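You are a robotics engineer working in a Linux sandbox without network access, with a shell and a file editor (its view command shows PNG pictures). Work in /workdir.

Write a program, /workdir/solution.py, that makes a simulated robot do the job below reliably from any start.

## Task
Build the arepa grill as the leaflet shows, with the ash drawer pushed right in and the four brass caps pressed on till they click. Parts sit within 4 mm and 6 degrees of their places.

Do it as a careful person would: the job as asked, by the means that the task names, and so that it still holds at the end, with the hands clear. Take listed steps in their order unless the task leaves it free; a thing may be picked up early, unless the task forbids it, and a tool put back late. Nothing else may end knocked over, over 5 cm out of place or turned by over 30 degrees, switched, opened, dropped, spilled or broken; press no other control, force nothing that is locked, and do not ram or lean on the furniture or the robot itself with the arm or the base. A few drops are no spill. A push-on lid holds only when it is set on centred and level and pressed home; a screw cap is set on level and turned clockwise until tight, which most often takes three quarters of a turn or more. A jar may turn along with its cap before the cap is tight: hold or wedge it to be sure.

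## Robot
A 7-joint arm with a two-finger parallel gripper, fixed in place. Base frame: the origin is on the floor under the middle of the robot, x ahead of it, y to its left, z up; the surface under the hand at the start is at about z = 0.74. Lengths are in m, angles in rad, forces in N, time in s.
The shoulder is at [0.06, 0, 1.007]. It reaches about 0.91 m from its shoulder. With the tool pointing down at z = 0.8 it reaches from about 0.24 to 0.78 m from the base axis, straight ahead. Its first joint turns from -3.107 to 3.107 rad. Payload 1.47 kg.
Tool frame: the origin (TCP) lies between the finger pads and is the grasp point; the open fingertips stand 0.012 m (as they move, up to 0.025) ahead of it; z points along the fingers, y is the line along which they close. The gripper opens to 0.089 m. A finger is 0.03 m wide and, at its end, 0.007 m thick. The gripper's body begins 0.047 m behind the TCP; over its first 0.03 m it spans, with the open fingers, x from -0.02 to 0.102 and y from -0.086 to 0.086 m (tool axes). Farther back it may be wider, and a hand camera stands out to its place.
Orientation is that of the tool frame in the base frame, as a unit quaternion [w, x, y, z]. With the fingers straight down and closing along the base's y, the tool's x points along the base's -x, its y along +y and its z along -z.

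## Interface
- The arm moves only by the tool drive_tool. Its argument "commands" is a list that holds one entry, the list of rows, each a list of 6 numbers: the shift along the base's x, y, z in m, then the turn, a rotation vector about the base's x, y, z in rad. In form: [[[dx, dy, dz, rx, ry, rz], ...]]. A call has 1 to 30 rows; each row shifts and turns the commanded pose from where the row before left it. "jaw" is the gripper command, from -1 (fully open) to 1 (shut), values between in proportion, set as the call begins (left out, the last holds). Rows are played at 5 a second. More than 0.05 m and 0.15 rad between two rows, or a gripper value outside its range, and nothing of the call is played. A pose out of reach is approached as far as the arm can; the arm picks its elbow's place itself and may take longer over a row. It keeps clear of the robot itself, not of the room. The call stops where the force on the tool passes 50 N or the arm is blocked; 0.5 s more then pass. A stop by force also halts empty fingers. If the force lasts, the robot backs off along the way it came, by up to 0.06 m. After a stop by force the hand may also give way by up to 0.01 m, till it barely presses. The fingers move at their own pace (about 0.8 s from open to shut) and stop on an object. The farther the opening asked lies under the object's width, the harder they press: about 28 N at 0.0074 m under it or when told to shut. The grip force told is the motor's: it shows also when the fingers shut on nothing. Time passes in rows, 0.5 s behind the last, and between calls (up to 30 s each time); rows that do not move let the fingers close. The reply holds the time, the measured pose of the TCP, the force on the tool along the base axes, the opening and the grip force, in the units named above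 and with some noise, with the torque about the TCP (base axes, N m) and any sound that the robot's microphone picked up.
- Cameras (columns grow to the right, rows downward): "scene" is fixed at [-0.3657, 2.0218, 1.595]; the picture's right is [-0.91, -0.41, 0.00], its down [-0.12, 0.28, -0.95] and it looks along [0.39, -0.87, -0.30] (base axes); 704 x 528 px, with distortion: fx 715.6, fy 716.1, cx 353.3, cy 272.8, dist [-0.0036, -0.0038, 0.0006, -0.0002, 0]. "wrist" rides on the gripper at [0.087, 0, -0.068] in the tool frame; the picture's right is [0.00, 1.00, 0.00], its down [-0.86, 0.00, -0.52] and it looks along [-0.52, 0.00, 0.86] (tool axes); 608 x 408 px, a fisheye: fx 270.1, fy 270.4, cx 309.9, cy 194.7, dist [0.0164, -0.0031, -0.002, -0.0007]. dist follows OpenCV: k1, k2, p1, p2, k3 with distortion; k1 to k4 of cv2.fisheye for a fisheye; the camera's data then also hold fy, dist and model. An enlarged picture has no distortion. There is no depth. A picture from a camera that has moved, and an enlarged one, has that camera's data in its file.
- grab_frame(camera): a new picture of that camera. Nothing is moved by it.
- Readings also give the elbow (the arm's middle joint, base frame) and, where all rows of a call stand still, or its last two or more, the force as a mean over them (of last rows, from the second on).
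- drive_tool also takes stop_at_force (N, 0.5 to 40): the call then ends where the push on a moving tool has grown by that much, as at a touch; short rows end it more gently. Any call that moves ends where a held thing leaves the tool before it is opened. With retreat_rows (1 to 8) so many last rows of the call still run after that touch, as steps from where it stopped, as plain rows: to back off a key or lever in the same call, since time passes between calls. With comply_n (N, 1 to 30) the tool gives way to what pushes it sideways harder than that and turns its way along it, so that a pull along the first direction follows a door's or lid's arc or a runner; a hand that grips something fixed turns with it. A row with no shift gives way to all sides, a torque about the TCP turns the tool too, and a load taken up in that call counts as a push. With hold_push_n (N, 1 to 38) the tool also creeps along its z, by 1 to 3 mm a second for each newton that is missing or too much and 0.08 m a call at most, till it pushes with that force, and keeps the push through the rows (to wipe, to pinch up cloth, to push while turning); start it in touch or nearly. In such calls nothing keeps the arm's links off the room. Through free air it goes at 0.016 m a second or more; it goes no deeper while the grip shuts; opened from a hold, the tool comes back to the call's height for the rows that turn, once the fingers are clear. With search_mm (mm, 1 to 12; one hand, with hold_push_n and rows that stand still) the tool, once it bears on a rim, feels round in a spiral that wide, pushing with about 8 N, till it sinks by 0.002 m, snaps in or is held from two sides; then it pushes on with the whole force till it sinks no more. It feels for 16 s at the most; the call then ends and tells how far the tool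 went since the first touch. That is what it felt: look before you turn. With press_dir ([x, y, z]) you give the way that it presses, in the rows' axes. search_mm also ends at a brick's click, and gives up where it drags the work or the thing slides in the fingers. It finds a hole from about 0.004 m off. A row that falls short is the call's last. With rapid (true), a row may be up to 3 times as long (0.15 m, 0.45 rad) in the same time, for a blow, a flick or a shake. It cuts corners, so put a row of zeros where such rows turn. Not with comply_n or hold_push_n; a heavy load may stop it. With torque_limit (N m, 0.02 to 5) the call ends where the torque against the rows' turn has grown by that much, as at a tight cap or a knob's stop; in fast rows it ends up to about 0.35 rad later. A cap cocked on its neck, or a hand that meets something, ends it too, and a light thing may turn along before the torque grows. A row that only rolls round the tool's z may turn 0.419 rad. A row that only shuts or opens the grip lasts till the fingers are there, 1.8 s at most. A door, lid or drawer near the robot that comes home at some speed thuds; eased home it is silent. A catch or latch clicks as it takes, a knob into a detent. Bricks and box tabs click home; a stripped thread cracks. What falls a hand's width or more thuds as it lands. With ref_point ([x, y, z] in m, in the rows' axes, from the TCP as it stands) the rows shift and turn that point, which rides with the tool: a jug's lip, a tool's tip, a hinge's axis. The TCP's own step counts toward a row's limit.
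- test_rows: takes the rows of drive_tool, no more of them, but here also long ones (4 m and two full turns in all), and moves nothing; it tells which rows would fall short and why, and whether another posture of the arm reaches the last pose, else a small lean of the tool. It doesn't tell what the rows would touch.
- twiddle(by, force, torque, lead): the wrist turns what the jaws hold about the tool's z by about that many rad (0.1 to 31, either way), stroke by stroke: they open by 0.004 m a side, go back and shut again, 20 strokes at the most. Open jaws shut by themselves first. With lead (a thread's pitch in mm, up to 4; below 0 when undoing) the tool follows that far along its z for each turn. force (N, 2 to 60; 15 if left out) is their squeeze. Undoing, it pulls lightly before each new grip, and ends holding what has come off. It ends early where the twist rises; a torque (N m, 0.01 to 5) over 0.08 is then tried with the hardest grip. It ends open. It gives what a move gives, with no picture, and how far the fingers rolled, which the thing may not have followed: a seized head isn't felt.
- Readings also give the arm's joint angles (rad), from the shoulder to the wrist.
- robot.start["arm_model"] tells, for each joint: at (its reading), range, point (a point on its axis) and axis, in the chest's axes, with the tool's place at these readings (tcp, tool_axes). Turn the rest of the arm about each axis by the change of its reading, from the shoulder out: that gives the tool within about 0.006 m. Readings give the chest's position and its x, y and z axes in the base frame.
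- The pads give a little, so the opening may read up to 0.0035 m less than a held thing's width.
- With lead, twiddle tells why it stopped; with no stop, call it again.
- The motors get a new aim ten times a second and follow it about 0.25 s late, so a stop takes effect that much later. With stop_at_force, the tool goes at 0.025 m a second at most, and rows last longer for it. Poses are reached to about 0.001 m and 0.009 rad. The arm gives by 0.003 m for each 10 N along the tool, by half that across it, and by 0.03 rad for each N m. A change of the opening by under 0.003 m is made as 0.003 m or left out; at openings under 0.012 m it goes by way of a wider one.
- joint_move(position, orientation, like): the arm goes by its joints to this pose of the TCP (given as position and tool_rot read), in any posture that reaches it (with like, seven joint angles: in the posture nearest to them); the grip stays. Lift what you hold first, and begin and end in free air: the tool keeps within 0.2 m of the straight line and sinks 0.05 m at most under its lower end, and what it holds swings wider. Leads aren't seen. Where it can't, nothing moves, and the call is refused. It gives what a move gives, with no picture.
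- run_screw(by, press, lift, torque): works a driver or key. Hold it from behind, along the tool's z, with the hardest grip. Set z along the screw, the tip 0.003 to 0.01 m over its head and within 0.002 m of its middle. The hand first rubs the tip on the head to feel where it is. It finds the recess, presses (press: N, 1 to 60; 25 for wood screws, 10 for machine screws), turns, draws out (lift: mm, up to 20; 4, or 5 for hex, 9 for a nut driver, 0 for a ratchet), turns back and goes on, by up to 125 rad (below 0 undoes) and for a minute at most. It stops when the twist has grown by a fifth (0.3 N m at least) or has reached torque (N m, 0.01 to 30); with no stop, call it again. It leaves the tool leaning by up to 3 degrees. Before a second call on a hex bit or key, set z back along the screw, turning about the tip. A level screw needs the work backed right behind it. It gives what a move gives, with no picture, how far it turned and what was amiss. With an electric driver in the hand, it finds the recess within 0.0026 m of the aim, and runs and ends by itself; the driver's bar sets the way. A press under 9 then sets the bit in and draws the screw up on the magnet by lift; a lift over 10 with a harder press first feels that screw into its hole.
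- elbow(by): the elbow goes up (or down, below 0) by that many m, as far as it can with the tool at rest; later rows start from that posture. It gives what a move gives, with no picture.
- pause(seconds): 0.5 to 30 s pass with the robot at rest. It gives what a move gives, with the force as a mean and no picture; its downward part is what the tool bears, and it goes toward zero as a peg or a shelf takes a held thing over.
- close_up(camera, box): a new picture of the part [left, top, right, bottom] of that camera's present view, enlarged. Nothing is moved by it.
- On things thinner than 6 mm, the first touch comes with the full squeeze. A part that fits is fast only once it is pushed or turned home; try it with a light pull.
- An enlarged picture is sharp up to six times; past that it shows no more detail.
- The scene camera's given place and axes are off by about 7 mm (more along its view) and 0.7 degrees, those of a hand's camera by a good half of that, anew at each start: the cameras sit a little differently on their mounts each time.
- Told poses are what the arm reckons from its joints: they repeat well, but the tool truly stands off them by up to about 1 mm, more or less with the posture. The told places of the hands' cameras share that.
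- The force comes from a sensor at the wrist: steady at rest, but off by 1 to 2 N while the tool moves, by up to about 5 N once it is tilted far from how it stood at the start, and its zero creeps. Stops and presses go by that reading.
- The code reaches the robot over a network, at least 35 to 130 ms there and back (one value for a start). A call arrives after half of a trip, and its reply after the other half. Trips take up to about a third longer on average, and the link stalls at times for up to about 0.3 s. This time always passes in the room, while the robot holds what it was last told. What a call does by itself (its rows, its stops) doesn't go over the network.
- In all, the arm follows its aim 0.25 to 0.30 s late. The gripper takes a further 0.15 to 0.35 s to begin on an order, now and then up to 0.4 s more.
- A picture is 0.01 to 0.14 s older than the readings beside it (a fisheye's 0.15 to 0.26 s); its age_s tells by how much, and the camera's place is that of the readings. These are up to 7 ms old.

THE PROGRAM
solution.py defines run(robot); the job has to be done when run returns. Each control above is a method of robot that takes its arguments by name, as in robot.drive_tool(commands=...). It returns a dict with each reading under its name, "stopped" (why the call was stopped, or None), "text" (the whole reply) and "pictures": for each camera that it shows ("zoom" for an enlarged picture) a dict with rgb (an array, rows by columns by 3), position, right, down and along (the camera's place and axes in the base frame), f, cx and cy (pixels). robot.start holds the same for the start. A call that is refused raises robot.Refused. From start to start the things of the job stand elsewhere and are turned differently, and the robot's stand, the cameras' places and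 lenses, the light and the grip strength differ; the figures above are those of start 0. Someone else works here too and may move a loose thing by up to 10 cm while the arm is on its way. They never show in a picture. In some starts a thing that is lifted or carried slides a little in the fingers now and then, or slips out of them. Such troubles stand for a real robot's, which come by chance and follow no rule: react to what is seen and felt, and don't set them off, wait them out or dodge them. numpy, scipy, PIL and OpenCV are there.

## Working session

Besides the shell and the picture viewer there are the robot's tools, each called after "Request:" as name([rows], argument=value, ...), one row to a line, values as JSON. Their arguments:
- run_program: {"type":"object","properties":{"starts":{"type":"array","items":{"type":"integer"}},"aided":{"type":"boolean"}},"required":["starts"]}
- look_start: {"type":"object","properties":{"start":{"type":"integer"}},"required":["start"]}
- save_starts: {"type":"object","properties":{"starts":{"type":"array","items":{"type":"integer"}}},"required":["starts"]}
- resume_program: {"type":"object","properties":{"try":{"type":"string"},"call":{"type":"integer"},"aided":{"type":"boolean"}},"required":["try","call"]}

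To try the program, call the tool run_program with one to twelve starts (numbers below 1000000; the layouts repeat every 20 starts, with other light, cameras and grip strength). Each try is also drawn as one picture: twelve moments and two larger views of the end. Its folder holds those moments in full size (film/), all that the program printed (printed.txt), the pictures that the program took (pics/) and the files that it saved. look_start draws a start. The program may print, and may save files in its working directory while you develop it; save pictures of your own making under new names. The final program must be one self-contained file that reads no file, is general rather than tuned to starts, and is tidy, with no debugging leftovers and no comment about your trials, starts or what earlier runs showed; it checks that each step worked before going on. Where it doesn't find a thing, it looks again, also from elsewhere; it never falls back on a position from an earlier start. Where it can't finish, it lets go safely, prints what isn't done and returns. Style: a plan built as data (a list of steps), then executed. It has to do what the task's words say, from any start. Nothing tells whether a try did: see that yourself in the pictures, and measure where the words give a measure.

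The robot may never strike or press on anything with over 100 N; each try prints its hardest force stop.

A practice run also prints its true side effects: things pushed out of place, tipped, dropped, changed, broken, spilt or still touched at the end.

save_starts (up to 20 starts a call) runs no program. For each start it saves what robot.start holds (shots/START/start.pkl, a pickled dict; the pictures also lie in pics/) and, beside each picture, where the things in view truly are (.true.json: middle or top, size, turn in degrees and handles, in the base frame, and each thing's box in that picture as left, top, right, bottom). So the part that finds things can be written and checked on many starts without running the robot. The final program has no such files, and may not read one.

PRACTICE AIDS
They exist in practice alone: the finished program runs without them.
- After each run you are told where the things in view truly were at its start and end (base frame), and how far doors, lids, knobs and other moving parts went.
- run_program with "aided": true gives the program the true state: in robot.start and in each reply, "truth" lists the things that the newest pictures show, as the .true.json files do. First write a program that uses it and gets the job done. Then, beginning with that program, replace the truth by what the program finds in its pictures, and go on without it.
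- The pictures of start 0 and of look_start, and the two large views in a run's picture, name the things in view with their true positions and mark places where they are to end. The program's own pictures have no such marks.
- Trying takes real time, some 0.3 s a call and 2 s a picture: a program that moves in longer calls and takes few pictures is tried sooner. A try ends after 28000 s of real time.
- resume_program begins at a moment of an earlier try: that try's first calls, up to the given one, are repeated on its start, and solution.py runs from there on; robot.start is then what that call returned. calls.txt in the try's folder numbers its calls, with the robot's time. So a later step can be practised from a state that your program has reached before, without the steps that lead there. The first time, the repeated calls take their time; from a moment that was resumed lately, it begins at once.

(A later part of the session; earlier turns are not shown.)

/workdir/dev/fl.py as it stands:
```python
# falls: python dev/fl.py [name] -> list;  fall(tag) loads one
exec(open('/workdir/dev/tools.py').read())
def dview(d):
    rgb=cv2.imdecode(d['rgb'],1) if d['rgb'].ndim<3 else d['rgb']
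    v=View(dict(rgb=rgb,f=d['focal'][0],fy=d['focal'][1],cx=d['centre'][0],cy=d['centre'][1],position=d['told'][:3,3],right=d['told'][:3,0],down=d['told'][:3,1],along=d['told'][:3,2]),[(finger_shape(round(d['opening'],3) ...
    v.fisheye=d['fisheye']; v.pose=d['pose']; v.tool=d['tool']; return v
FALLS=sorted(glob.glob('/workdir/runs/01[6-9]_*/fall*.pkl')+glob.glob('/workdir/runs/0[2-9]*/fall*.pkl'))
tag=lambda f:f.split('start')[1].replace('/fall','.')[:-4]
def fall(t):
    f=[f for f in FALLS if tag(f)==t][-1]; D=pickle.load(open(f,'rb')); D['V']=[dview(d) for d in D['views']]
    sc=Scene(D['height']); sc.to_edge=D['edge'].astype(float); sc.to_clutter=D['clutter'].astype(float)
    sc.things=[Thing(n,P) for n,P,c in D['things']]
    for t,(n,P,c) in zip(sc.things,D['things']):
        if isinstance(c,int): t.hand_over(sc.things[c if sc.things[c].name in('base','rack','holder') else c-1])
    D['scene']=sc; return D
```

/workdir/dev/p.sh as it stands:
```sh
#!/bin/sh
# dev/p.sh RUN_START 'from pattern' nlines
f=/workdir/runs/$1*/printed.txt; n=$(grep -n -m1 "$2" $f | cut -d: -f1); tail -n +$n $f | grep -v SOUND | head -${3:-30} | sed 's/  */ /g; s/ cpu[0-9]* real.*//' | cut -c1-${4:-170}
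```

View /workdir/pics/m.png

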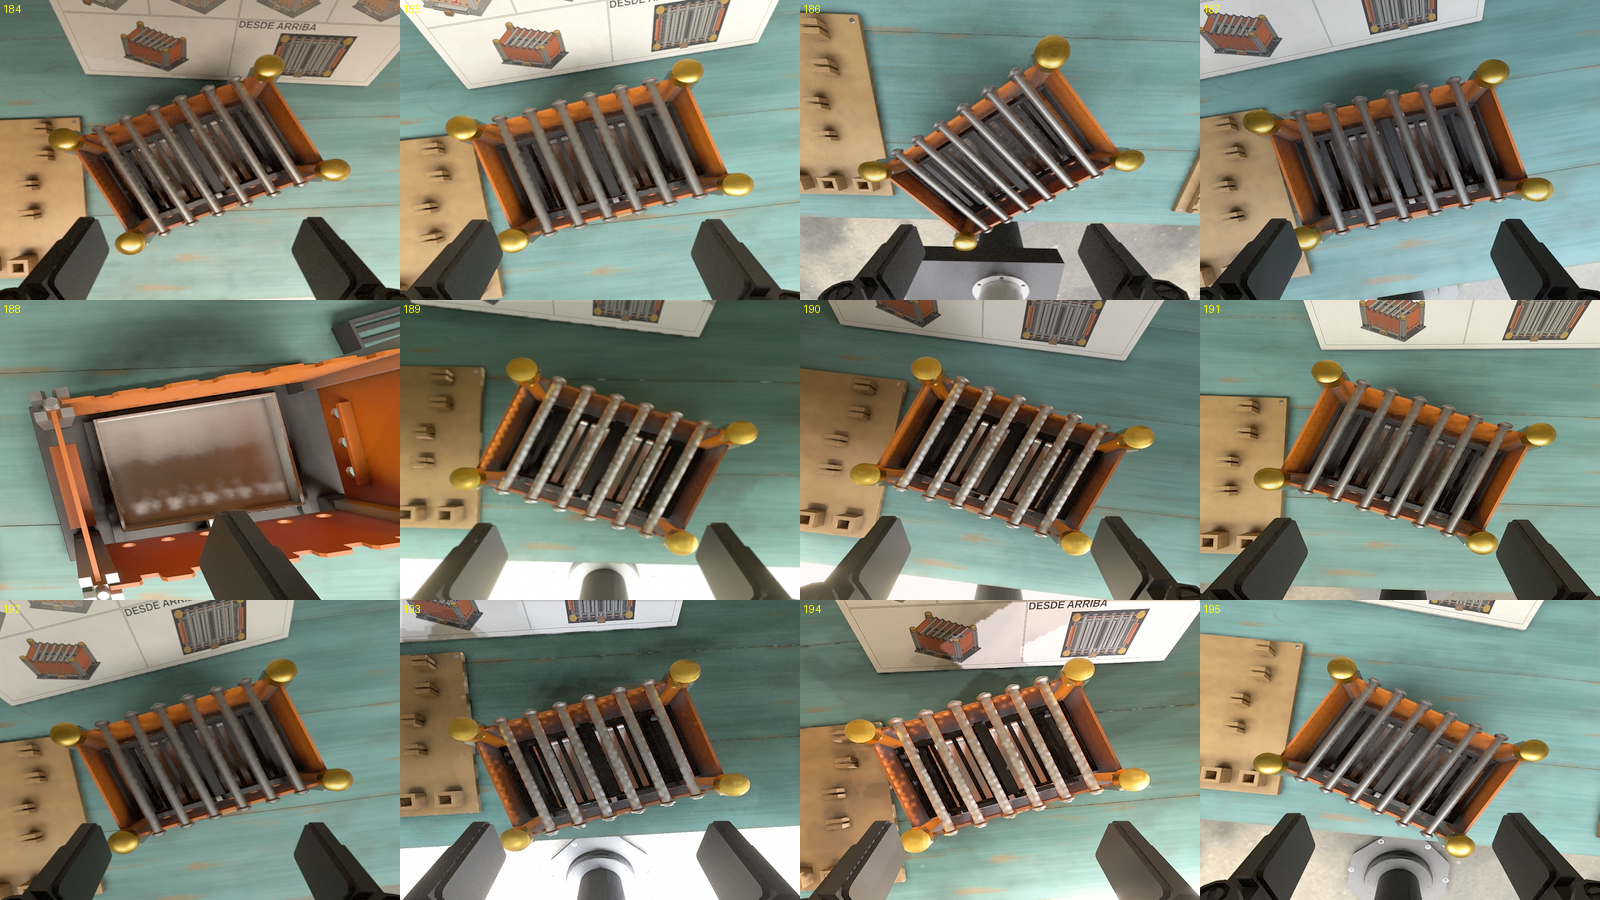

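```bash
cd /workdir && for d in runs/0{19,24,28,29}_*; do f=$d/printed.txt; awk -v n=${d##*/} '/^== drawer/{on=1} /^== grate/{if(on)print n, b, "|", p, "|", s; on=0} on&&/push short/&&!/F.*snap/{p=$3} on&&/ base sup/{b=$5" "$6" "$7} on&&/ drawer sup/{s=$5" "$6" "$7" "$8" "$9" "$10}' $f | head -1; done | cut -c1-150
```

```text
019_start100 0.73/206 d[0.9 -2.2 | -2.1 | 0.68>0.69/155 d[0.4 2.3 0.0][0.0 0.0 -0.4]
019_start101 0.76/183 d[-2.2 0.8 | 0.2 | 0.75/171 d[0.0 -1.0 0.8][0.0 0.0 0.1]
019_start103 0.70>0.70/193 d[-0.3 -0.8 | -1.5 | 0.69>0.69/184 d[-0.9 0.6 0.3][0.0 0.0 0.1]
019_start92 0.63>0.63/167 d[2.3 0.6 | 2.0 | 0.66>0.66/170 d[-0.6 -2.1 1.0][0.0 0.0 0.3]
019_start93 0.72>0.72/168 d[2.4 -0.8 | -1.5 | 0.62>0.62/165 d[2.1 1.0 0.4][0.0 0.0 -0.3]
019_start94 0.70>0.67/186 d[1.9 0.4 | 0.2 | 0.69>0.69/169 d[0.4 -1.0 1.0][0.0 0.0 0.2]
019_start95 0.72/191 d[-1.4 0.4 | -0.1 | 0.66>0.66/167 d[-0.3 0.7 0.2][0.0 0.0 -0.4]
019_start96 0.69>0.70/208 d[0.1 -0.3 | -1.0 | 0.66>0.66/139 d[0.1 1.0 -0.0][0.0 0.0 -0.1]
019_start97 0.76/198 d[-0.2 -0.4 | 0.2 | 0.71>0.71/172 d[-0.7 -0.4 0.5][0.0 0.0 -0.1]
019_start98 0.66>0.66/199 d[1.5 -0.6 | -0.6 | 0.64>0.64/168 d[0.5 -0.7 1.5][0.0 0.0 0.2]
019_start99 0.63>0.63/165 d[0.1 0.6 | 0.3 | 0.61>0.62/165 d[1.0 -1.6 1.0][0.0 0.0 -0.3]
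024_start160 0.69>0.69/174 d[-0.2 -1.1 | -1.1 | 0.66>0.66/168 d[-0.3 1.2 0.3][0.0 0.0 0.0]
024_start161 0.72/203 d[0.9 0.6 | 0.5 | 0.68>0.69/169 d[0.2 -1.9 0.9][0.0 0.0 -0.1]
024_start162 0.62>0.62/205 d[-1.9 -2.4 | -1.2 | 0.66>0.65/157 d[-0.0 0.8 -0.4][0.0 0.0 -0.0]
024_start163 0.63>0.64/197 d[0.5 0.1 | 1.2 | 0.72>0.72/169 d[0.4 -1.2 1.0][0.0 0.0 -0.0]
024_start164 0.66>0.66/185 d[-3.7 -0.1 | -1.3 | 0.66>0.66/158 d[-0.1 0.7 2.0][0.0 0.0 0.5]
024_start165 0.59>0.59/187 d[-0.0 -1.2 | -1.2 | 0.66>0.66/168 d[0.3 1.0 0.3][0.0 0.0 -0.1]
024_start166 0.68>0.69/198 d[-0.1 -3.7 | -3.3 | 0.70>0.70/168 d[-0.8 2.1 0.5][0.0 0.0 0.2]
024_start167 0.57>0.57/195 d[-2.7 0.7 | 0.5 | 0.70>0.69/172 d[-0.9 -1.8 1.3][0.0 0.0 0.6]
024_start169 0.73/186 d[0.2 1.0 | 0.1 | 0.68>0.68/158 d[-0.4 -1.2 0.8][0.0 0.0 -0.3]
024_start170 0.66>0.68/200 d[2.8 -1.5 | -1.5 | 0.75/163 d[-0.4 0.5 0.7][0.0 0.0 -0.7]
028_start172 0.72/190 d[0.6 2.1 | 2.4 | 0.75/215 d[-0.6 -2.4 0.5][0.0 0.0 -0.3]
028_start173 0.70>0.70/203 d[-0.0 -0.7 | 1.4 | 0.74/217 d[0.2 -1.7 0.5][0.0 0.0 0.1]
028_start174 0.72/197 d[1.7 1.0 | 1.1 | 0.74/210 d[-0.8 -1.6 0.2][0.0 0.0 0.3]
028_start175 0.68>0.68/203 d[1.4 -3.7 | -4.0 | 0.67>0.67/152 d[-0.1 3.6 0.8][0.0 0.0 0.3]
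028_start176 0.64>0.64/203 d[0.2 -2.0 | -1.5 | 0.73/158 d[-0.2 0.8 0.8][0.0 0.0 -0.3]
028_start177 0.71>0.71/193 d[0.8 -0.2 | 0.3 | 0.71>0.71/163 d[0.3 -0.8 0.9][0.0 0.0 -0.1]
028_start178 0.67>0.67/199 d[-0.7 -0.2 | -0.3 | 0.67>0.67/184 d[-0.1 -0.1 0.2][0.0 0.0 -0.2]
028_start179 0.57>0.57/196 d[3.4 0.3 | 0.6 | 0.70>0.68/187 d[2.0 -2.4 1.3][0.0 0.0 -0.4]
028_start180 0.67>0.67/200 d[-0.5 -0.2 | 0.5 | 0.67>0.67/170 d[0.3 -0.6 0.3][0.0 0.0 0.3]
028_start181 0.71>0.71/172 d[-0.4 -1.1 | -1.2 | 0.74/163 d[-0.5 -0.2 0.9][0.0 0.0 -0.0]
028_start182 0.68>0.69/205 d[0.2 -1.2 | -1.3 | 0.73/175 d[-0.3 0.6 0.5][0.0 0.0 0.1]
028_start183 0.63>0.64/184 d[0.5 0.8 | 1.2 | 0.69>0.67/204 d[-0.1 -0.8 -0.1][0.0 0.0 -0.1]
029_start184 0.68>0.68/194 d[1.6 -1.4 | -0.8 | 0.69>0.69/164 d[-0.1 0.9 0.4][0.0 0.0 -0.0]
029_start185 0.70>0.70/196 d[0.1 0.4 | 1.3 | 0.66>0.66/168 d[-0.2 -2.0 1.0][0.0 0.0 -0.5]
029_start186 0.69>0.69/185 d[0.7 0.1 | -0.4 | 0.73/168 d[0.1 0.5 0.2][0.0 0.0 -0.0]
029_start187 0.70>0.70/182 d[-0.4 1.1 | 0.8 | 0.67>0.67/177 d[-0.3 -1.4 0.9][0.0 0.0 0.3]
029_start189 0.62>0.62/203 d[0.7 1.2 | 1.4 | 0.63>0.64/174 d[-0.1 -2.2 1.2][0.0 0.0 0.2]
029_start190 0.54>0.57/182 d[-2.3 1.0 | 2.1 | 0.70>0.70/193 d[1.3 -2.0 0.5][0.0 0.0 0.5]
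029_start191 0.74/192 d[-1.4 0.6 | 0.9 | 0.70>0.70/175 d[-0.2 -0.8 0.7][0.0 0.0 -0.0]
029_start192 0.64>0.63/201 d[-1.0 -0.2 | -2.2 | 0.72>0.72/181 d[-0.4 0.4 0.3][0.0 0.0 0.2]
029_start193 0.65>0.65/191 d[0.2 1.0 | -0.5 | 0.65>0.65/191 d[0.4 -1.7 0.6][0.0 0.0 -1.4]
029_start194 0.65>0.65/193 d[0.3 -0.7 | 0.1 | 0.74/169 d[-0.5 -0.3 0.1][0.0 0.0 -0.1]
029_start195 0.71>0.72/185 d[-3.5 -0.6 | -0.2 | 0.75/169 d[-0.7 -1.3 1.6][0.0 0.0 0.2]
```

```bash
cd /workdir && dev/p.sh 029_start193 '== drawer' 50 200; cat dev/st.py; grep -n "Refused\|refus" -i runs/029_start193/calls.txt | head; grep -n "joint_move" runs/029_start193/calls.txt | head -20
```

```text
== drawer 1 of 1 c350 t669
 shift drawer tilt 0 to [530 -610 741] tilt 0 drop 0 lean 48>48 cpu57
 take drawer [778.0 -491.1 741.0] cost 3.8 lean 48 w 3 stretch 0.635 roll 32
 s95 c353 drawer sup 0.82/568 d[0.5 1.0 0.8][0.0 0.0 0.1]
 c359 t695 at [479.7 -568.9 773.0] F[0.6 -0.7 0.1] w2.8 touch 
 let go at [543.1 -192.0 0.2] F[0.6 -0.7 0.1] w2.8
 unfold c361
 s96 c366 drawer sup 0.91/504 d[0.8 -0.0 0.0][0.0 0.0 0.1]
 take drawer [530.8 -610.0 741.0] cost 0.6 lean 18 w 30 stretch 0.574 roll -138
 s97 c370 drawer sup 0.80/517 d[0.8 0.6 0.4][0.0 0.0 0.3]
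 s98 c377 drawer (held) sup 0.73/207 d[0.4 -0.5 0.5][-0.1 -0.0 0.2]
 s99 c377 base sup 0.57>0.57/195 d[0.1 -1.2 0.0][0.0 0.0 0.4]
 c378 t743 at [339.8 -97.2 883.7] F[0.3 -0.4 -2.2] w30.0 None OUT OF REACH
 new keys {'out of reach, approached as far as the arm can': 'row 1'}
 elbow c377 1.6s [-74 -57 48 165 62 64 96] > [-72 -55 47 166 61 62 97]
 c379 t744 at [338.1 -99.6 836.0] F[0.1 -0.7 -2.0] w30.0 None OUT OF REACH
drawer 1 of 1: a pose is out of reach
== drawer 1 of 1 c379 t744
 unfold c379
 c382 t748 at [337.9 -99.7 1111.0] F[0.4 -0.6 -1.9] w30.0 None OUT OF REACH
 elbow c381 1.0s [-81 -57 26 133 39 96 106] > [-81 -57 26 133 39 96 106]
 s100 c384 drawer (held) sup 0.68>0.68>0.68>0.68/210 d[0.2 0.2 0.2][0.1 -0.0 -0.0]
 s101 c384 base sup 0.63>0.63/193 d[0.0 -0.1 0.0][0.0 0.0 -0.1]
 c385 t753 at [336.7 -100.3 884.4] F[0.2 -0.7 -1.8] w30.0 None OUT OF REACH
 elbow c384 2.0s [-76 -58 49 165 63 66 94] > [-73 -56 47 166 61 63 95]
 c386 t755 at [337.5 -100.7 834.8] F[0.6 -0.6 -2.2] w30.0 None OUT OF REACH
drawer 1 of 1: a pose is out of reach
 unfold c386
 c389 t758 at [337.3 -100.3 1110.4] F[0.4 -0.7 -1.9] w30.0 None OUT OF REACH
 elbow c388 1.0s [-80 -56 25 133 39 95 106] > [-80 -56 25 133 39 95 106]
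 c392 t774 at [528.5 -530.1 772.7] F[0.2 -0.2 -0.9] w30.0 touch 
 let go at [542.6 -190.3 -0.4] F[0.2 -0.2 -0.9] w30.0
 HUNT drawer c394 t778 from [533 -610 750]
 unfold c394
 views 3: 0.66* [534 -611 9] t0 | 0.60 [537 -645 9] t0 | 0.06* [565 -41 22] t0
 views 6: 0.75 [534 -611 10] t0
== drawer 1 of 1 c409 t808
 take drawer [533.5 -610.9 741.3] cost 0.6 lean 18 w 30 stretch 0.575 roll -139
 s102 c413 drawer sup 0.78/517 d[0.3 0.0 -0.2][-0.0 -0.0 0.1]
 s103 c420 drawer (held) sup 0.61>0.62>0.71>0.71/213 d[0.1 -0.0 0.5][0.3 0.4 0.3]
 s104 c420 base sup 0.65>0.65/191 d[0.2 1.0 0.0][0.0 0.0 0.1]
 let go at [-0.8 -22.0 11.9] F[-0.3 -3.2 -1.3] w30.0
 c430 t868 at [468.6 -66.5 780.8] F[-0.9 -0.5 0.7] w0.0 touch 
 push short -0.5 F[-0.9 -0.5 0.7] 
 s105 c433 drawer sup 0.65>0.65/191 d[0.4 -1.7 0.6][0.0 0.0 -1.4]
== grate 1 of 1 c433 t872
 take grate [711.9 -270.3 741.0] cost 0.0 lean 0 w 11 stretch 0.630 roll 68
 s106 c436 grate sup 0.79/492 d[-1.1 0.9 0.8][0.0 0.0 -0.1]
 s107 c443 grate (held) sup 0.76/454 d[-0.7 -0.2 0.6][-0.2 0.6 -0.0]
 s108 c443 base sup 0.55>0.55/691 d[-0.4 0.7 0.0][0.0 0.0 -0.3]
# st('017_start60',604) -> scene of a state dump; plan(scene) draws it from above
exec(open('/workdir/dev/fl.py').read())
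def st(run,call=None):
    f=sorted(glob.glob(f'/workdir/runs/{run}/state_*.pkl'))[-1] if call is None else f'/workdir/runs/{run}/state_{call:04d}.pkl'
    D=pickle.load(open(f,'rb')); sc=Scene(D['height']); sc.to_edge=D['edge'].astype(float); sc.to_clutter=D['clutter'].astype(float)
    sc.things=[Thing(n,P) for n,P,c in D['things']]
    for t,(n,P,c) in zip(sc.things,D['things']):
        if isinstance(c,int): t.hand_over(sc.things[c])
    sc.fitted=[sc.things[i] for i in D['fitted']]; sc.base=sc.named('base')[0]; sc.D=D; return sc
def plan(sc,k=1):
    r=sc.relief([]); im=np.dstack([np.clip(60+r*1400,0,255)]*3).astype(np.uint8); im[sc.to_edge<0]//=3; im[sc.to_clutter<0,2]=0
    return cv2.resize(im[::-1,::-1],None,fx=k,fy=k,interpolation=0)
2:2 5.0 s joint_move
12:12 20.4 s joint_move
92:92 190.9 s joint_move
148:148 293.6 s joint_move
363:363 704.5 s joint_move
394:394 783.4 s joint_move
609:609 1270.0 s joint_move
637:637 1349.8 s joint_move
```

```bash
cd /workdir && dev/p.sh 029_start191 '== side panel 2' 75 200
```

```text
== side panel 2 of 2 c257 t500
 take side panel [689.8 313.5 750.1] cost 0.8 lean 25 w 3 stretch 0.590 roll -70
 s71 c259 side panel sup 0.82/158 d[-0.4 -2.3 -0.0][-1.5 -0.0 -0.0]
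 s72 c267 side panel (held) sup 0.64>0.76>0.79/103 d[0.9 1.0 13.2][0.5 -3.3 -0.2]
 s73 c267 base sup 0.75/559 d[0.0 0.6 -0.0][0.0 0.0 -0.0]
 c271 t528 at [519.7 29.4 926.6] F[-1.6 -4.6 -0.8] w2.8 touch 
side panel 2 of 2: the side panel did not go down
 square up c272
 c276 t539 at [449.0 48.7 896.2] F[-0.1 -0.4 -3.0] w2.8 touch 
== side panel 2 of 2 c280 t547
 s74 c282 side panel (held) sup 0.80/102 d[0.9 0.3 -0.1][0.0 0.1 -0.0]
 s75 c282 base sup 0.74/554 d[-0.3 -0.1 -0.0][0.0 0.0 -0.0]
 c285 t555 at [521.9 37.2 969.7] F[-0.2 -1.0 -2.1] w2.8 touch 
side panel 2 of 2: the side panel did not go down
 square up c286
 c290 t566 at [447.8 29.9 832.8] F[-0.2 -0.8 -2.7] w2.8 touch 
== side panel 2 of 2 c294 t572
 s76 c296 side panel (held) sup 0.78/105 d[0.3 1.4 -0.1][0.2 0.1 -0.2]
 s77 c296 base sup 0.75/556 d[0.3 -0.3 -0.0][0.0 0.0 0.0]
 c301 t583 at [521.6 38.0 969.0] F[-0.3 -0.9 -1.2] w2.8 touch 
side panel 2 of 2: the side panel did not go down
 c304 t593 at [442.4 569.5 828.9] F[-0.1 0.0 -2.1] w2.8 touch 
 let go at [-456.1 -355.6 4.7] F[-0.1 0.0 -2.1] w2.8
 HUNT side panel c306 t596 from [424 566 787]
 views 3: 0.91 [432 595 1] t90 | 0.60 [432 595 1] t90 | 0.19 [417 570 39] t37
 views 6: 0.94 [432 594 2] t90 | 0.59 [432 594 2] t90
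== side panel 2 of 2 c319 t622
 shove side panel c319 caution 1.00
 c325 t646 at [437.5 595.2 767.6] F[0.0 -0.4 0.9] w0.0 touch 
 HUNT side panel c327 t653 from [487 548 742]
 views 3: 0.90* [486 544 1] t90 | 0.65 [483 573 1] t90 | 0.56 [486 543 1] t90
 views 6: 0.94* [486 543 1] t90 | 0.67 [483 573 2] t90 | 0.58 [487 543 1] t90
 take side panel [439.8 536.9 741.9] cost 8.6 lean 0 w 19 stretch 0.634 roll 40
 s78 c343 side panel sup 0.72>0.72/250 d[0.0 0.1 -0.9][-0.0 -0.0 0.1]
 c348 t703 at [543.4 520.2 880.5] F[-0.1 -0.3 0.5] w0.0 stopped in row 25: the held thing left the tool; the commanded pose is now the measured one 
side panel 2 of 2: the side panel slipped out of the fingers
 HUNT side panel c349 t704 from [486 543 856]
 views 3: 0.90 [554 543 1] t90 | 0.64 [554 543 1] t90 | 0.40 [480 539 1] t90
 views 6: 0.95 [554 542 1] t90 | 0.57 [554 542 1] t90
== side panel 2 of 2 c362 t732
 shove side panel c362 caution 0.67
 c366 t763 at [549.0 539.7 771.5] F[-0.3 -0.6 0.8] w0.0 touch 
 HUNT side panel c368 t770 from [503 531 742]
 views 3: 0.91 [493 526 1] t90 | 0.68 [494 556 1] t90 | 0.57 [493 526 1] t90
 views 6: 0.95 [494 525 1] t90 | 0.69 [495 555 1] t90 | 0.58 [494 525 1] t90
 take side panel [446.6 526.6 741.6] cost 8.6 lean 0 w 19 stretch 0.616 roll 48
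 s79 c384 side panel sup 0.72/257 d[-0.1 0.6 -0.1][-0.0 -0.0 -0.0]
 s80 c390 side panel (held) sup 0.86/192 d[0.0 0.0 -0.0][0.0 -0.0 0.0]
 swing: tilt 15 tool lean 0 w18.8
 s81 c392 side panel (held) sup 0.82/202 d[-0.9 -0.6 0.4][-2.1 1.6 -0.1]
 s82 c392 base sup 0.74/824 d[-0.2 -0.1 -0.0][0.0 0.0 -0.0]
 c396 t839 at [515.3 6.1 890.4] F[-0.8 -0.7 -1.8] w18.8 touch 
 let go at [-0.2 -70.4 34.2] F[-0.8 -0.7 -1.8] w18.8
 s83 c400 side panel sup 0.85/237 d[-0.4 0.7 -0.0][0.2 -0.0 0.3]
== end panel 1 of 2 c400 t844
 take end panel [532.8 313.7 750.1] cost 0.0 lean 0 w 3 stretch 0.497 roll -56
 s84 c403 end panel sup 0.84/203 d[0.1 1.5 0.1][1.6 -0.2 0.0]
 s85 c409 end panel (held) sup 0.88/91 d[1.3 0.3 -1.9][0.4 -0.6 -0.1]
 s86 c409 base sup 0.71>0.71/517 d[-0.3 0.1 -0.0][0.0 0.0 -0.0]
 c413 t877 at [621.7 113.9 861.0] F[-1.0 -0.7 -1.9] w2.8 touch 
 let go at [-105.1 -0.3 36.2] F[-1.0 -0.7 -1.9] w2.8
 s87 c417 end panel sup 0.92/161 d[0.2 -1.3 0.2][-0.5 -0.1 -0.2]
== end panel 2 of 2 c417 t882
 take end panel [586.3 313.6 750.1] cost 0.0 lean 0 w 3 stretch 0.542 roll -59
 s88 c419 end panel sup 0.92/178 d[0.3 0.0 0.4][-0.9 -0.2 -0.0]
 s89 c426 end panel (held) sup 0.91/79 d[1.2 0.1 0.6][-0.3 -0.3 -0.1]
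 s90 c426 base sup 0.73/565 d[0.3 0.3 -0.0][0.0 0.0 0.1]
 c430 t914 at [551.7 -84.3 861.9] F[-0.6 -0.5 -2.2] w2.8 touch 
 let go at [104.5 0.2 34.5] F[-0.6 -0.5 -2.2] w2.8
 s91 c436 end panel sup 0.89/166 d[0.7 -0.1 0.1][-0.5 -0.7 -0.3]
== clearing the drawer's lane c436 t922
 unfold c436
 s92 c441 base sup 0.69>0.69/1070 d[-0.4 0.3 -0.0][0.0 0.0 -0.0]
 s93 c442 grate sup 0.85/361 d[0.2 -0.1 0.0][0.0 0.0 -0.0]
 s94 c443 cap sup 0.93/66 d[0.2 -0.1 0.0][0.0 0.0 0.0]
```

```bash
cd /workdir && grep -l "into the rack" runs/*/printed.txt; grep -H "shift .* panel tilt .* tilt 0 " runs/*/printed.txt | cut -c1-160; for f in $(grep -l "shift .* panel tilt .* tilt 0 " runs/*/printed.txt); do echo $f; grep -A22 "shift .* panel tilt .* tilt 0 " $f | grep -v SOUND | cut -c1-140 | head -24; done | head -90; cat dev/h5.py
```

```text
cat: dev/h5.py: No such file or directory
```

```bash
cd /workdir && ls runs | sed 's/_.*//' | uniq -c | tr '\n' ' '; ls dev | tr '\n' ' '; echo; grep -H "shift .* panel" runs/*/printed.txt | cut -c1-160 | tail -20; cat dev/h7.py; df -h /workdir | tail -1
```

```text
      1 002       1 003       1 004       1 005       1 006       1 007       1 008       8 009       1 010       3 011       4 012       2 013      12 014      12 015      12 016      12 017      12 018      12 019      12 020       1 021       1 022      12 023      12 024       1 025       1 026       1 027      12 028      12 029 b1.py c.py dp.py dr.py e1.py e2.py e3.py e4.py e5.py e6.py e7.py ed.py ends.py err6.npy f1.py f2.py f3.py f4.py f5.py fl.py g1.py g2.py g3.py g4.py g5.py h1.py h2.py h3.py h4.py h6.py h7.py j.py k1.py k2.py k3.py k4.py k5.py k6.py k7.py lastfall.py m1.py m2.py m3.py m4.py mini.py n1.py n2.py n3.py n4.py n5.py o.sh p.sh panels.txt q.sh resume.py s.py slips.py spy.py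 st.py t1.py t2.py t3.py t4.py t5.py tools.py tx.py v.py 
runs/023_start155/printed.txt:  shift end panel tilt 97 to [834 34 753] tilt 97 drop 0 lean 21>21 cpu179
runs/023_start155/printed.txt:  shift end panel tilt 97 to [834 34 753] tilt 97 drop 0 lean 21>21 cpu203
runs/023_start155/printed.txt:  shift end panel tilt 97 to [834 34 753] tilt 97 drop 0 lean 21>21 cpu224
runs/023_start155/printed.txt:  shift end panel tilt 97 to [834 34 753] tilt 97 drop 0 lean 21>21 cpu245
runs/023_start155/printed.txt:  shift end panel tilt 97 to [834 34 753] tilt 97 drop 0 lean 21>21 cpu268
runs/023_start155/printed.txt:  shift end panel tilt 97 to [834 34 753] tilt 97 drop 0 lean 21>21 cpu289
runs/023_start155/printed.txt:  shift end panel tilt 97 to [834 34 753] tilt 97 drop 0 lean 21>21 cpu313
runs/023_start155/printed.txt:  shift end panel tilt 97 to [834 34 753] tilt 97 drop 0 lean 21>21 cpu336
runs/023_start155/printed.txt:  shift end panel tilt 97 to [834 34 753] tilt 97 drop 0 lean 21>21 cpu359
runs/023_start155/printed.txt:  shift end panel tilt 97 to [834 34 753] tilt 97 drop 0 lean 21>21 cpu381
runs/023_start155/printed.txt:  shift end panel tilt 97 to [834 35 753] tilt 97 drop 0 lean 21>21 cpu404
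runs/023_start155/printed.txt:  shift end panel tilt 97 to [834 34 753] tilt 97 drop 0 lean 21>21 cpu427
runs/023_start155/printed.txt:  shift end panel tilt 97 to [834 34 753] tilt 97 drop 0 lean 21>21 cpu449
runs/023_start155/printed.txt:  shift end panel tilt 97 to [834 34 753] tilt 97 drop 0 lean 21>21 cpu471
runs/023_start155/printed.txt:  shift end panel tilt 97 to [834 34 753] tilt 97 drop 0 lean 21>21 cpu493
runs/023_start155/printed.txt:  shift end panel tilt 97 to [834 34 753] tilt 97 drop 0 lean 21>21 cpu515
runs/023_start155/printed.txt:  shift end panel tilt 97 to [834 34 753] tilt 97 drop 0 lean 21>21 cpu539
runs/023_start155/printed.txt:  shift end panel tilt 97 to [834 34 753] tilt 97 drop 0 lean 21>21 cpu562
runs/023_start155/printed.txt:  shift end panel tilt 97 to [834 34 753] tilt 97 drop 0 lean 21>21 cpu584
runs/023_start155/printed.txt:  shift end panel tilt 97 to [834 35 753] tilt 97 drop 0 lean 21>21 cpu606

# ---- harness: lets go of panels on the way (real recovery follows); misplaces others to try square_up
_H={'done':set(),'rng':None,'err':0}
_travel0=Builder.travel
def _travel(b,goal,opening=None):
    part=b.held; arm=b.arm
    if _H['rng'] is None: _H['rng']=np.random.default_rng(int(arm.robot.start['pictures']['wrist']['rgb'].astype(np.int64).sum()))
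    rng=_H['rng']
    if part and 'panel' in part.name and id(part) not in _H['done']:
        _H['done'].add(id(part))
        if rng.random()<.5:
            arm.lift_elbow(); rows=arm.rows_through([*b.crossing(goal),goal],.9); k=int(rng.uniform(0,1)*min(len(rows),22))
            if k>2: arm.drive(rows[:k-2])
            arm.drive(rows[max(k-2,0):k+1]+[STILL]*3,jaw=1-2*(b.held_by.width+.005)/FULL_OPENING); arm.aim=arm.pose
            print(f"  HARNESS drop {part.name} row {k}/{len(rows)} at {_f(part.middle()-[0,0,b.scene.height],d=0)}")
            arm.grip(0); raise Trouble('harness drop')
        elif rng.random()<.4: _H['err']=rng.choice([-1,1])*.008; print('  HARNESS error',_H['err'])
    return _travel0(b,goal,opening)
Builder.travel=_travel
_line0=Builder.line_up
def _line(b,seat,out,height):
    _line0(b,seat,out,height)
    if _H['err']: b.held.local=b.held.local@shift(x=_H['err']); _H['err']=0
Builder.line_up=_line
PLAN=PLAN[:11]
/dev/vda        252G   13G   69G  16% /
```

```bash
cd /workdir && cat dev/v.py dev/n1.py dev/tools.py | head -90; OMP_NUM_THREADS=1 python dev/v.py 029_start191 72 74 76 85
```

```text
# python dev/v.py RUNDIR n n n -> overlays of recorded fits
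exec(open('/workdir/dev/tools.py').read())
def rec(run,n):
    d=pickle.load(open(f'/workdir/runs/{run}/s{int(n):03d}.pkl','rb'))
    if d['rgb'].ndim<3: d['rgb']=cv2.imdecode(d['rgb'],1)
    v=View(dict(rgb=d['rgb'],f=d['focal'][0],fy=d['focal'][1],cx=d['centre'][0],cy=d['centre'][1],position=d['told'][:3,3],right=d['told'][:3,0],down=d['told'][:3,1],along=d['told'][:3,2]),[(finger_shape(round(d['opening'],3)),d['tool'])],np.eye(4))
    v.fisheye=d['fisheye']; v.pose=d['pose']; d['view']=v
    d['shape']=loaded_shape(d['name'],[(n,p) for n,p in d['group'] if n!=d['name']]); d['solids']=[(SHAPES[n],p) for n,p in d['others']]
    return d
if __name__=='__main__':
    ims=[]; run=None
    for a in sys.argv[1:]:
        if '_' in a: run=a; continue
        d=rec(run,a); im=draw(d['view'],[(d['shape'],d['after'])],d['solids'],k=1.0 if len(sys.argv)>5 else 1.3)
        cv2.putText(im,f"{run} {a} {d['name']}",(5,15),0,.5,(255,255,0),1); ims.append(im)
    sheet(ims,min(3,len(ims)))
exec(open('/workdir/dev/v.py').read().split("if __name__")[0])
run,n=sys.argv[1],sys.argv[2]
d=rec(run,n); v=d['view']; last=d['before']; sh=d['shape']
plumb=inv(last)@hand(d['tool'][:3,3],heading(d['tool']))
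R=[]
for sag in (0,10,20,30,38):
  for a in range(-60,61,10):
    st=shift(z=-sag*MM)@last@plumb@turn(y=a*DEG)@inv(plumb)
    f=fit(sh,st,[v],np.array([3*MM,.7*MM,4*MM,.7*DEG,3*DEG,.7*DEG]),d['solids'],plumb)
    e=step_between(np.eye(4),inv(last@plumb)@f.pose@plumb)
    R.append((f.support,f.samples,sag,a,e,f.pose))
R.sort(key=lambda r:-r[0])
for r in R[:10]: print(f"{r[0]:.2f} {r[1]} start {r[2]} {r[3]}",(r[4][:3]*1e3).round(1),(r[4][3:]/DEG).round(1))
sheet([draw(v,[(sh,r[5])],d['solids'],k=1.3) for r in R[:2]],2)
import glob,json,pickle,sys
from PIL import Image
for _f in sorted(glob.glob('/workdir/src/*.py')): exec(open(_f).read())
np.set_printoptions(precision=4,suppress=True,linewidth=160)
NOM=shift(0.0868,0,-0.0671); NOM[:3,:3]=np.array([[0,1,0],[-.8561,0,-.5169],[-.5169,0,.8561]]).T
def load(png,opening=0.0888,err=np.eye(4)):
    p=json.load(open(png[:-4]+'.json')); p['rgb']=np.array(Image.open(png).convert('RGB'))
    v=View(p,[],err); v.tool=v.told@inv(NOM); v.hand=[(finger_shape(round(opening,3)),v.tool)]; return v
def V(p,T,o,err=np.eye(4)):
    v=View(p,[(finger_shape(round(o,3)),T)],err); v.tool=T; return v
def draw(view,things,others=(),k=1.5,crop=None):
    im=(255*(view.rgb/255.)**0.7).astype(np.uint8); im=cv2.resize(im,None,fx=k,fy=k,interpolation=cv2.INTER_CUBIC)
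    for i,(s,p) in enumerate(things):
        t=Trace(view,s,p,list(others)+[x for j,x in enumerate(things) if j!=i])
        if not len(t.local): continue
        sure,place=t.scan(5); b=(sure*(np.abs(place)<1.5)).max(axis=1)
        for u,bb,tg in zip(t.pixels,b,t.tangent):
            a=((u+.5)*k-.5)
            cv2.line(im,tuple(np.rint((a-tg*1.5)*16).astype(int)),tuple(np.rint((a+tg*1.5)*16).astype(int)),(0,255,0) if bb>.25 else (255,0,0),1,cv2.LINE_AA,4)
    return im
def sheet(ims,cols,out='pics/m.png'):
    h=max(i.shape[0] for i in ims);w=max(i.shape[1] for i in ims)
    o=np.zeros((h*((len(ims)+cols-1)//cols),w*cols,3),np.uint8)
    for n,i in enumerate(ims): o[n//cols*h:n//cols*h+i.shape[0],n%cols*w:n%cols*w+i.shape[1]]=i
    Image.fromarray(o).save(out)
def pfit(build,dims,free,poses,views,pspread,err=np.eye(4),espread=np.zeros(6),perview=np.zeros(6),blurs=(4,4,3,3,2,2,1.5,1,1,.8),others=(),which=None):
    """parametric fit. poses: list of object poses; which: list of (view idx,pose idx)"""
    dims=dict(dims); poses=[p.copy() for p in poses]; pv=np.zeros((len(views),6))
    which=which or [(i,j) for i in range(len(views)) for j in range(len(poses))]
    for blur in blurs:
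        sh=Shape(build(**dims))
        for v,d in zip(views,pv): v.pose=v.told@err@twist(d)
        tr=[(i,j,Trace(views[i],sh,poses[j],list(others)+[(sh,p) for jj,p in enumerate(poses) if jj!=j and (i,jj) in which])) for i,j in which]
        tr=[x for x in tr if len(x[2].local)]
        sp=np.r_[np.ones(len(free))*2,np.tile(pspread,len(poses)),espread,np.tile(perview,len(views))]
        a=len(free);b=a+6*len(poses)
        def off(x):
            d=dict(dims)
            for n,v in zip(free,x): d[n]+=v
            C=np.vstack(build(**d))*MM; o=[]
            for i,j,t in tr:
                e=C[sh.edges[t.edge]]; t.local=e[:,0]+(e[:,1]-e[:,0])*t.fraction[:,None]
                o.append(t.offsets(inv(views[i].told@err@twist(x[b:b+6])@twist(pv[i]+x[b+6+6*i:b+12+6*i]))@poses[j]@twist(x[a+6*j:a+6*j+6])))
            return np.concatenate(o)
        fr=np.flatnonzero(sp); J=np.column_stack([off(np.eye(len(sp))[i]*sp[i]*.01)/.01 for i in fr])
        sure,place=(np.vstack(p) for p in zip(*(t.scan(int(3*blur)+2) for _,_,t in tr)))
        pull=sure*np.exp(-place**2/2/blur**2); n=pull.argmax(1); r=np.arange(len(n)); w=pull[r,n]; m=place[r,n]
        cur=np.r_[np.zeros(b+6),pv.ravel()][fr]/sp[fr]
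        H=(J.T*w)@J+np.eye(len(fr)); x=np.zeros(len(sp)); x[fr]=np.linalg.solve(H,J.T@(w*m)-cur)*sp[fr]
        for nn,v in zip(free,x): dims[nn]+=v
        poses=[p@twist(x[a+6*j:a+6*j+6]) for j,p in enumerate(poses)]; err=err@twist(x[b:b+6]); pv+=x[b+6:].reshape(-1,6)
    for v,d in zip(views,pv): v.pose=v.told@err@twist(d)
    sd=np.sqrt(np.diag(np.linalg.inv(H)))[:a]*2*.5
    print(' '.join(f'{k}={dims[k]:.2f}({s:.2f})' for k,s in zip(free,sd)),'| rms %.2f w %.2f n %d'%(np.sqrt((w*m*m).sum()/w.sum()),w.mean(),len(w)))
    for p in poses: print('  pose',p[:3,3],Rotation.from_matrix(p[:3,:3]).as_euler('xyz',degrees=True).round(2))
    return dims,poses,err
def m6(n,err=None):
    global _m6
    if '_m6' not in globals(): _m6=pickle.load(open('/workdir/data/m6.pkl','rb'))
    p,s=_m6[n]; q=s['tool_rot']; T=shift(*s['position']); T[:3,:3]=Rotation.from_quat(q[1:]+q[:1]).as_matrix()
```

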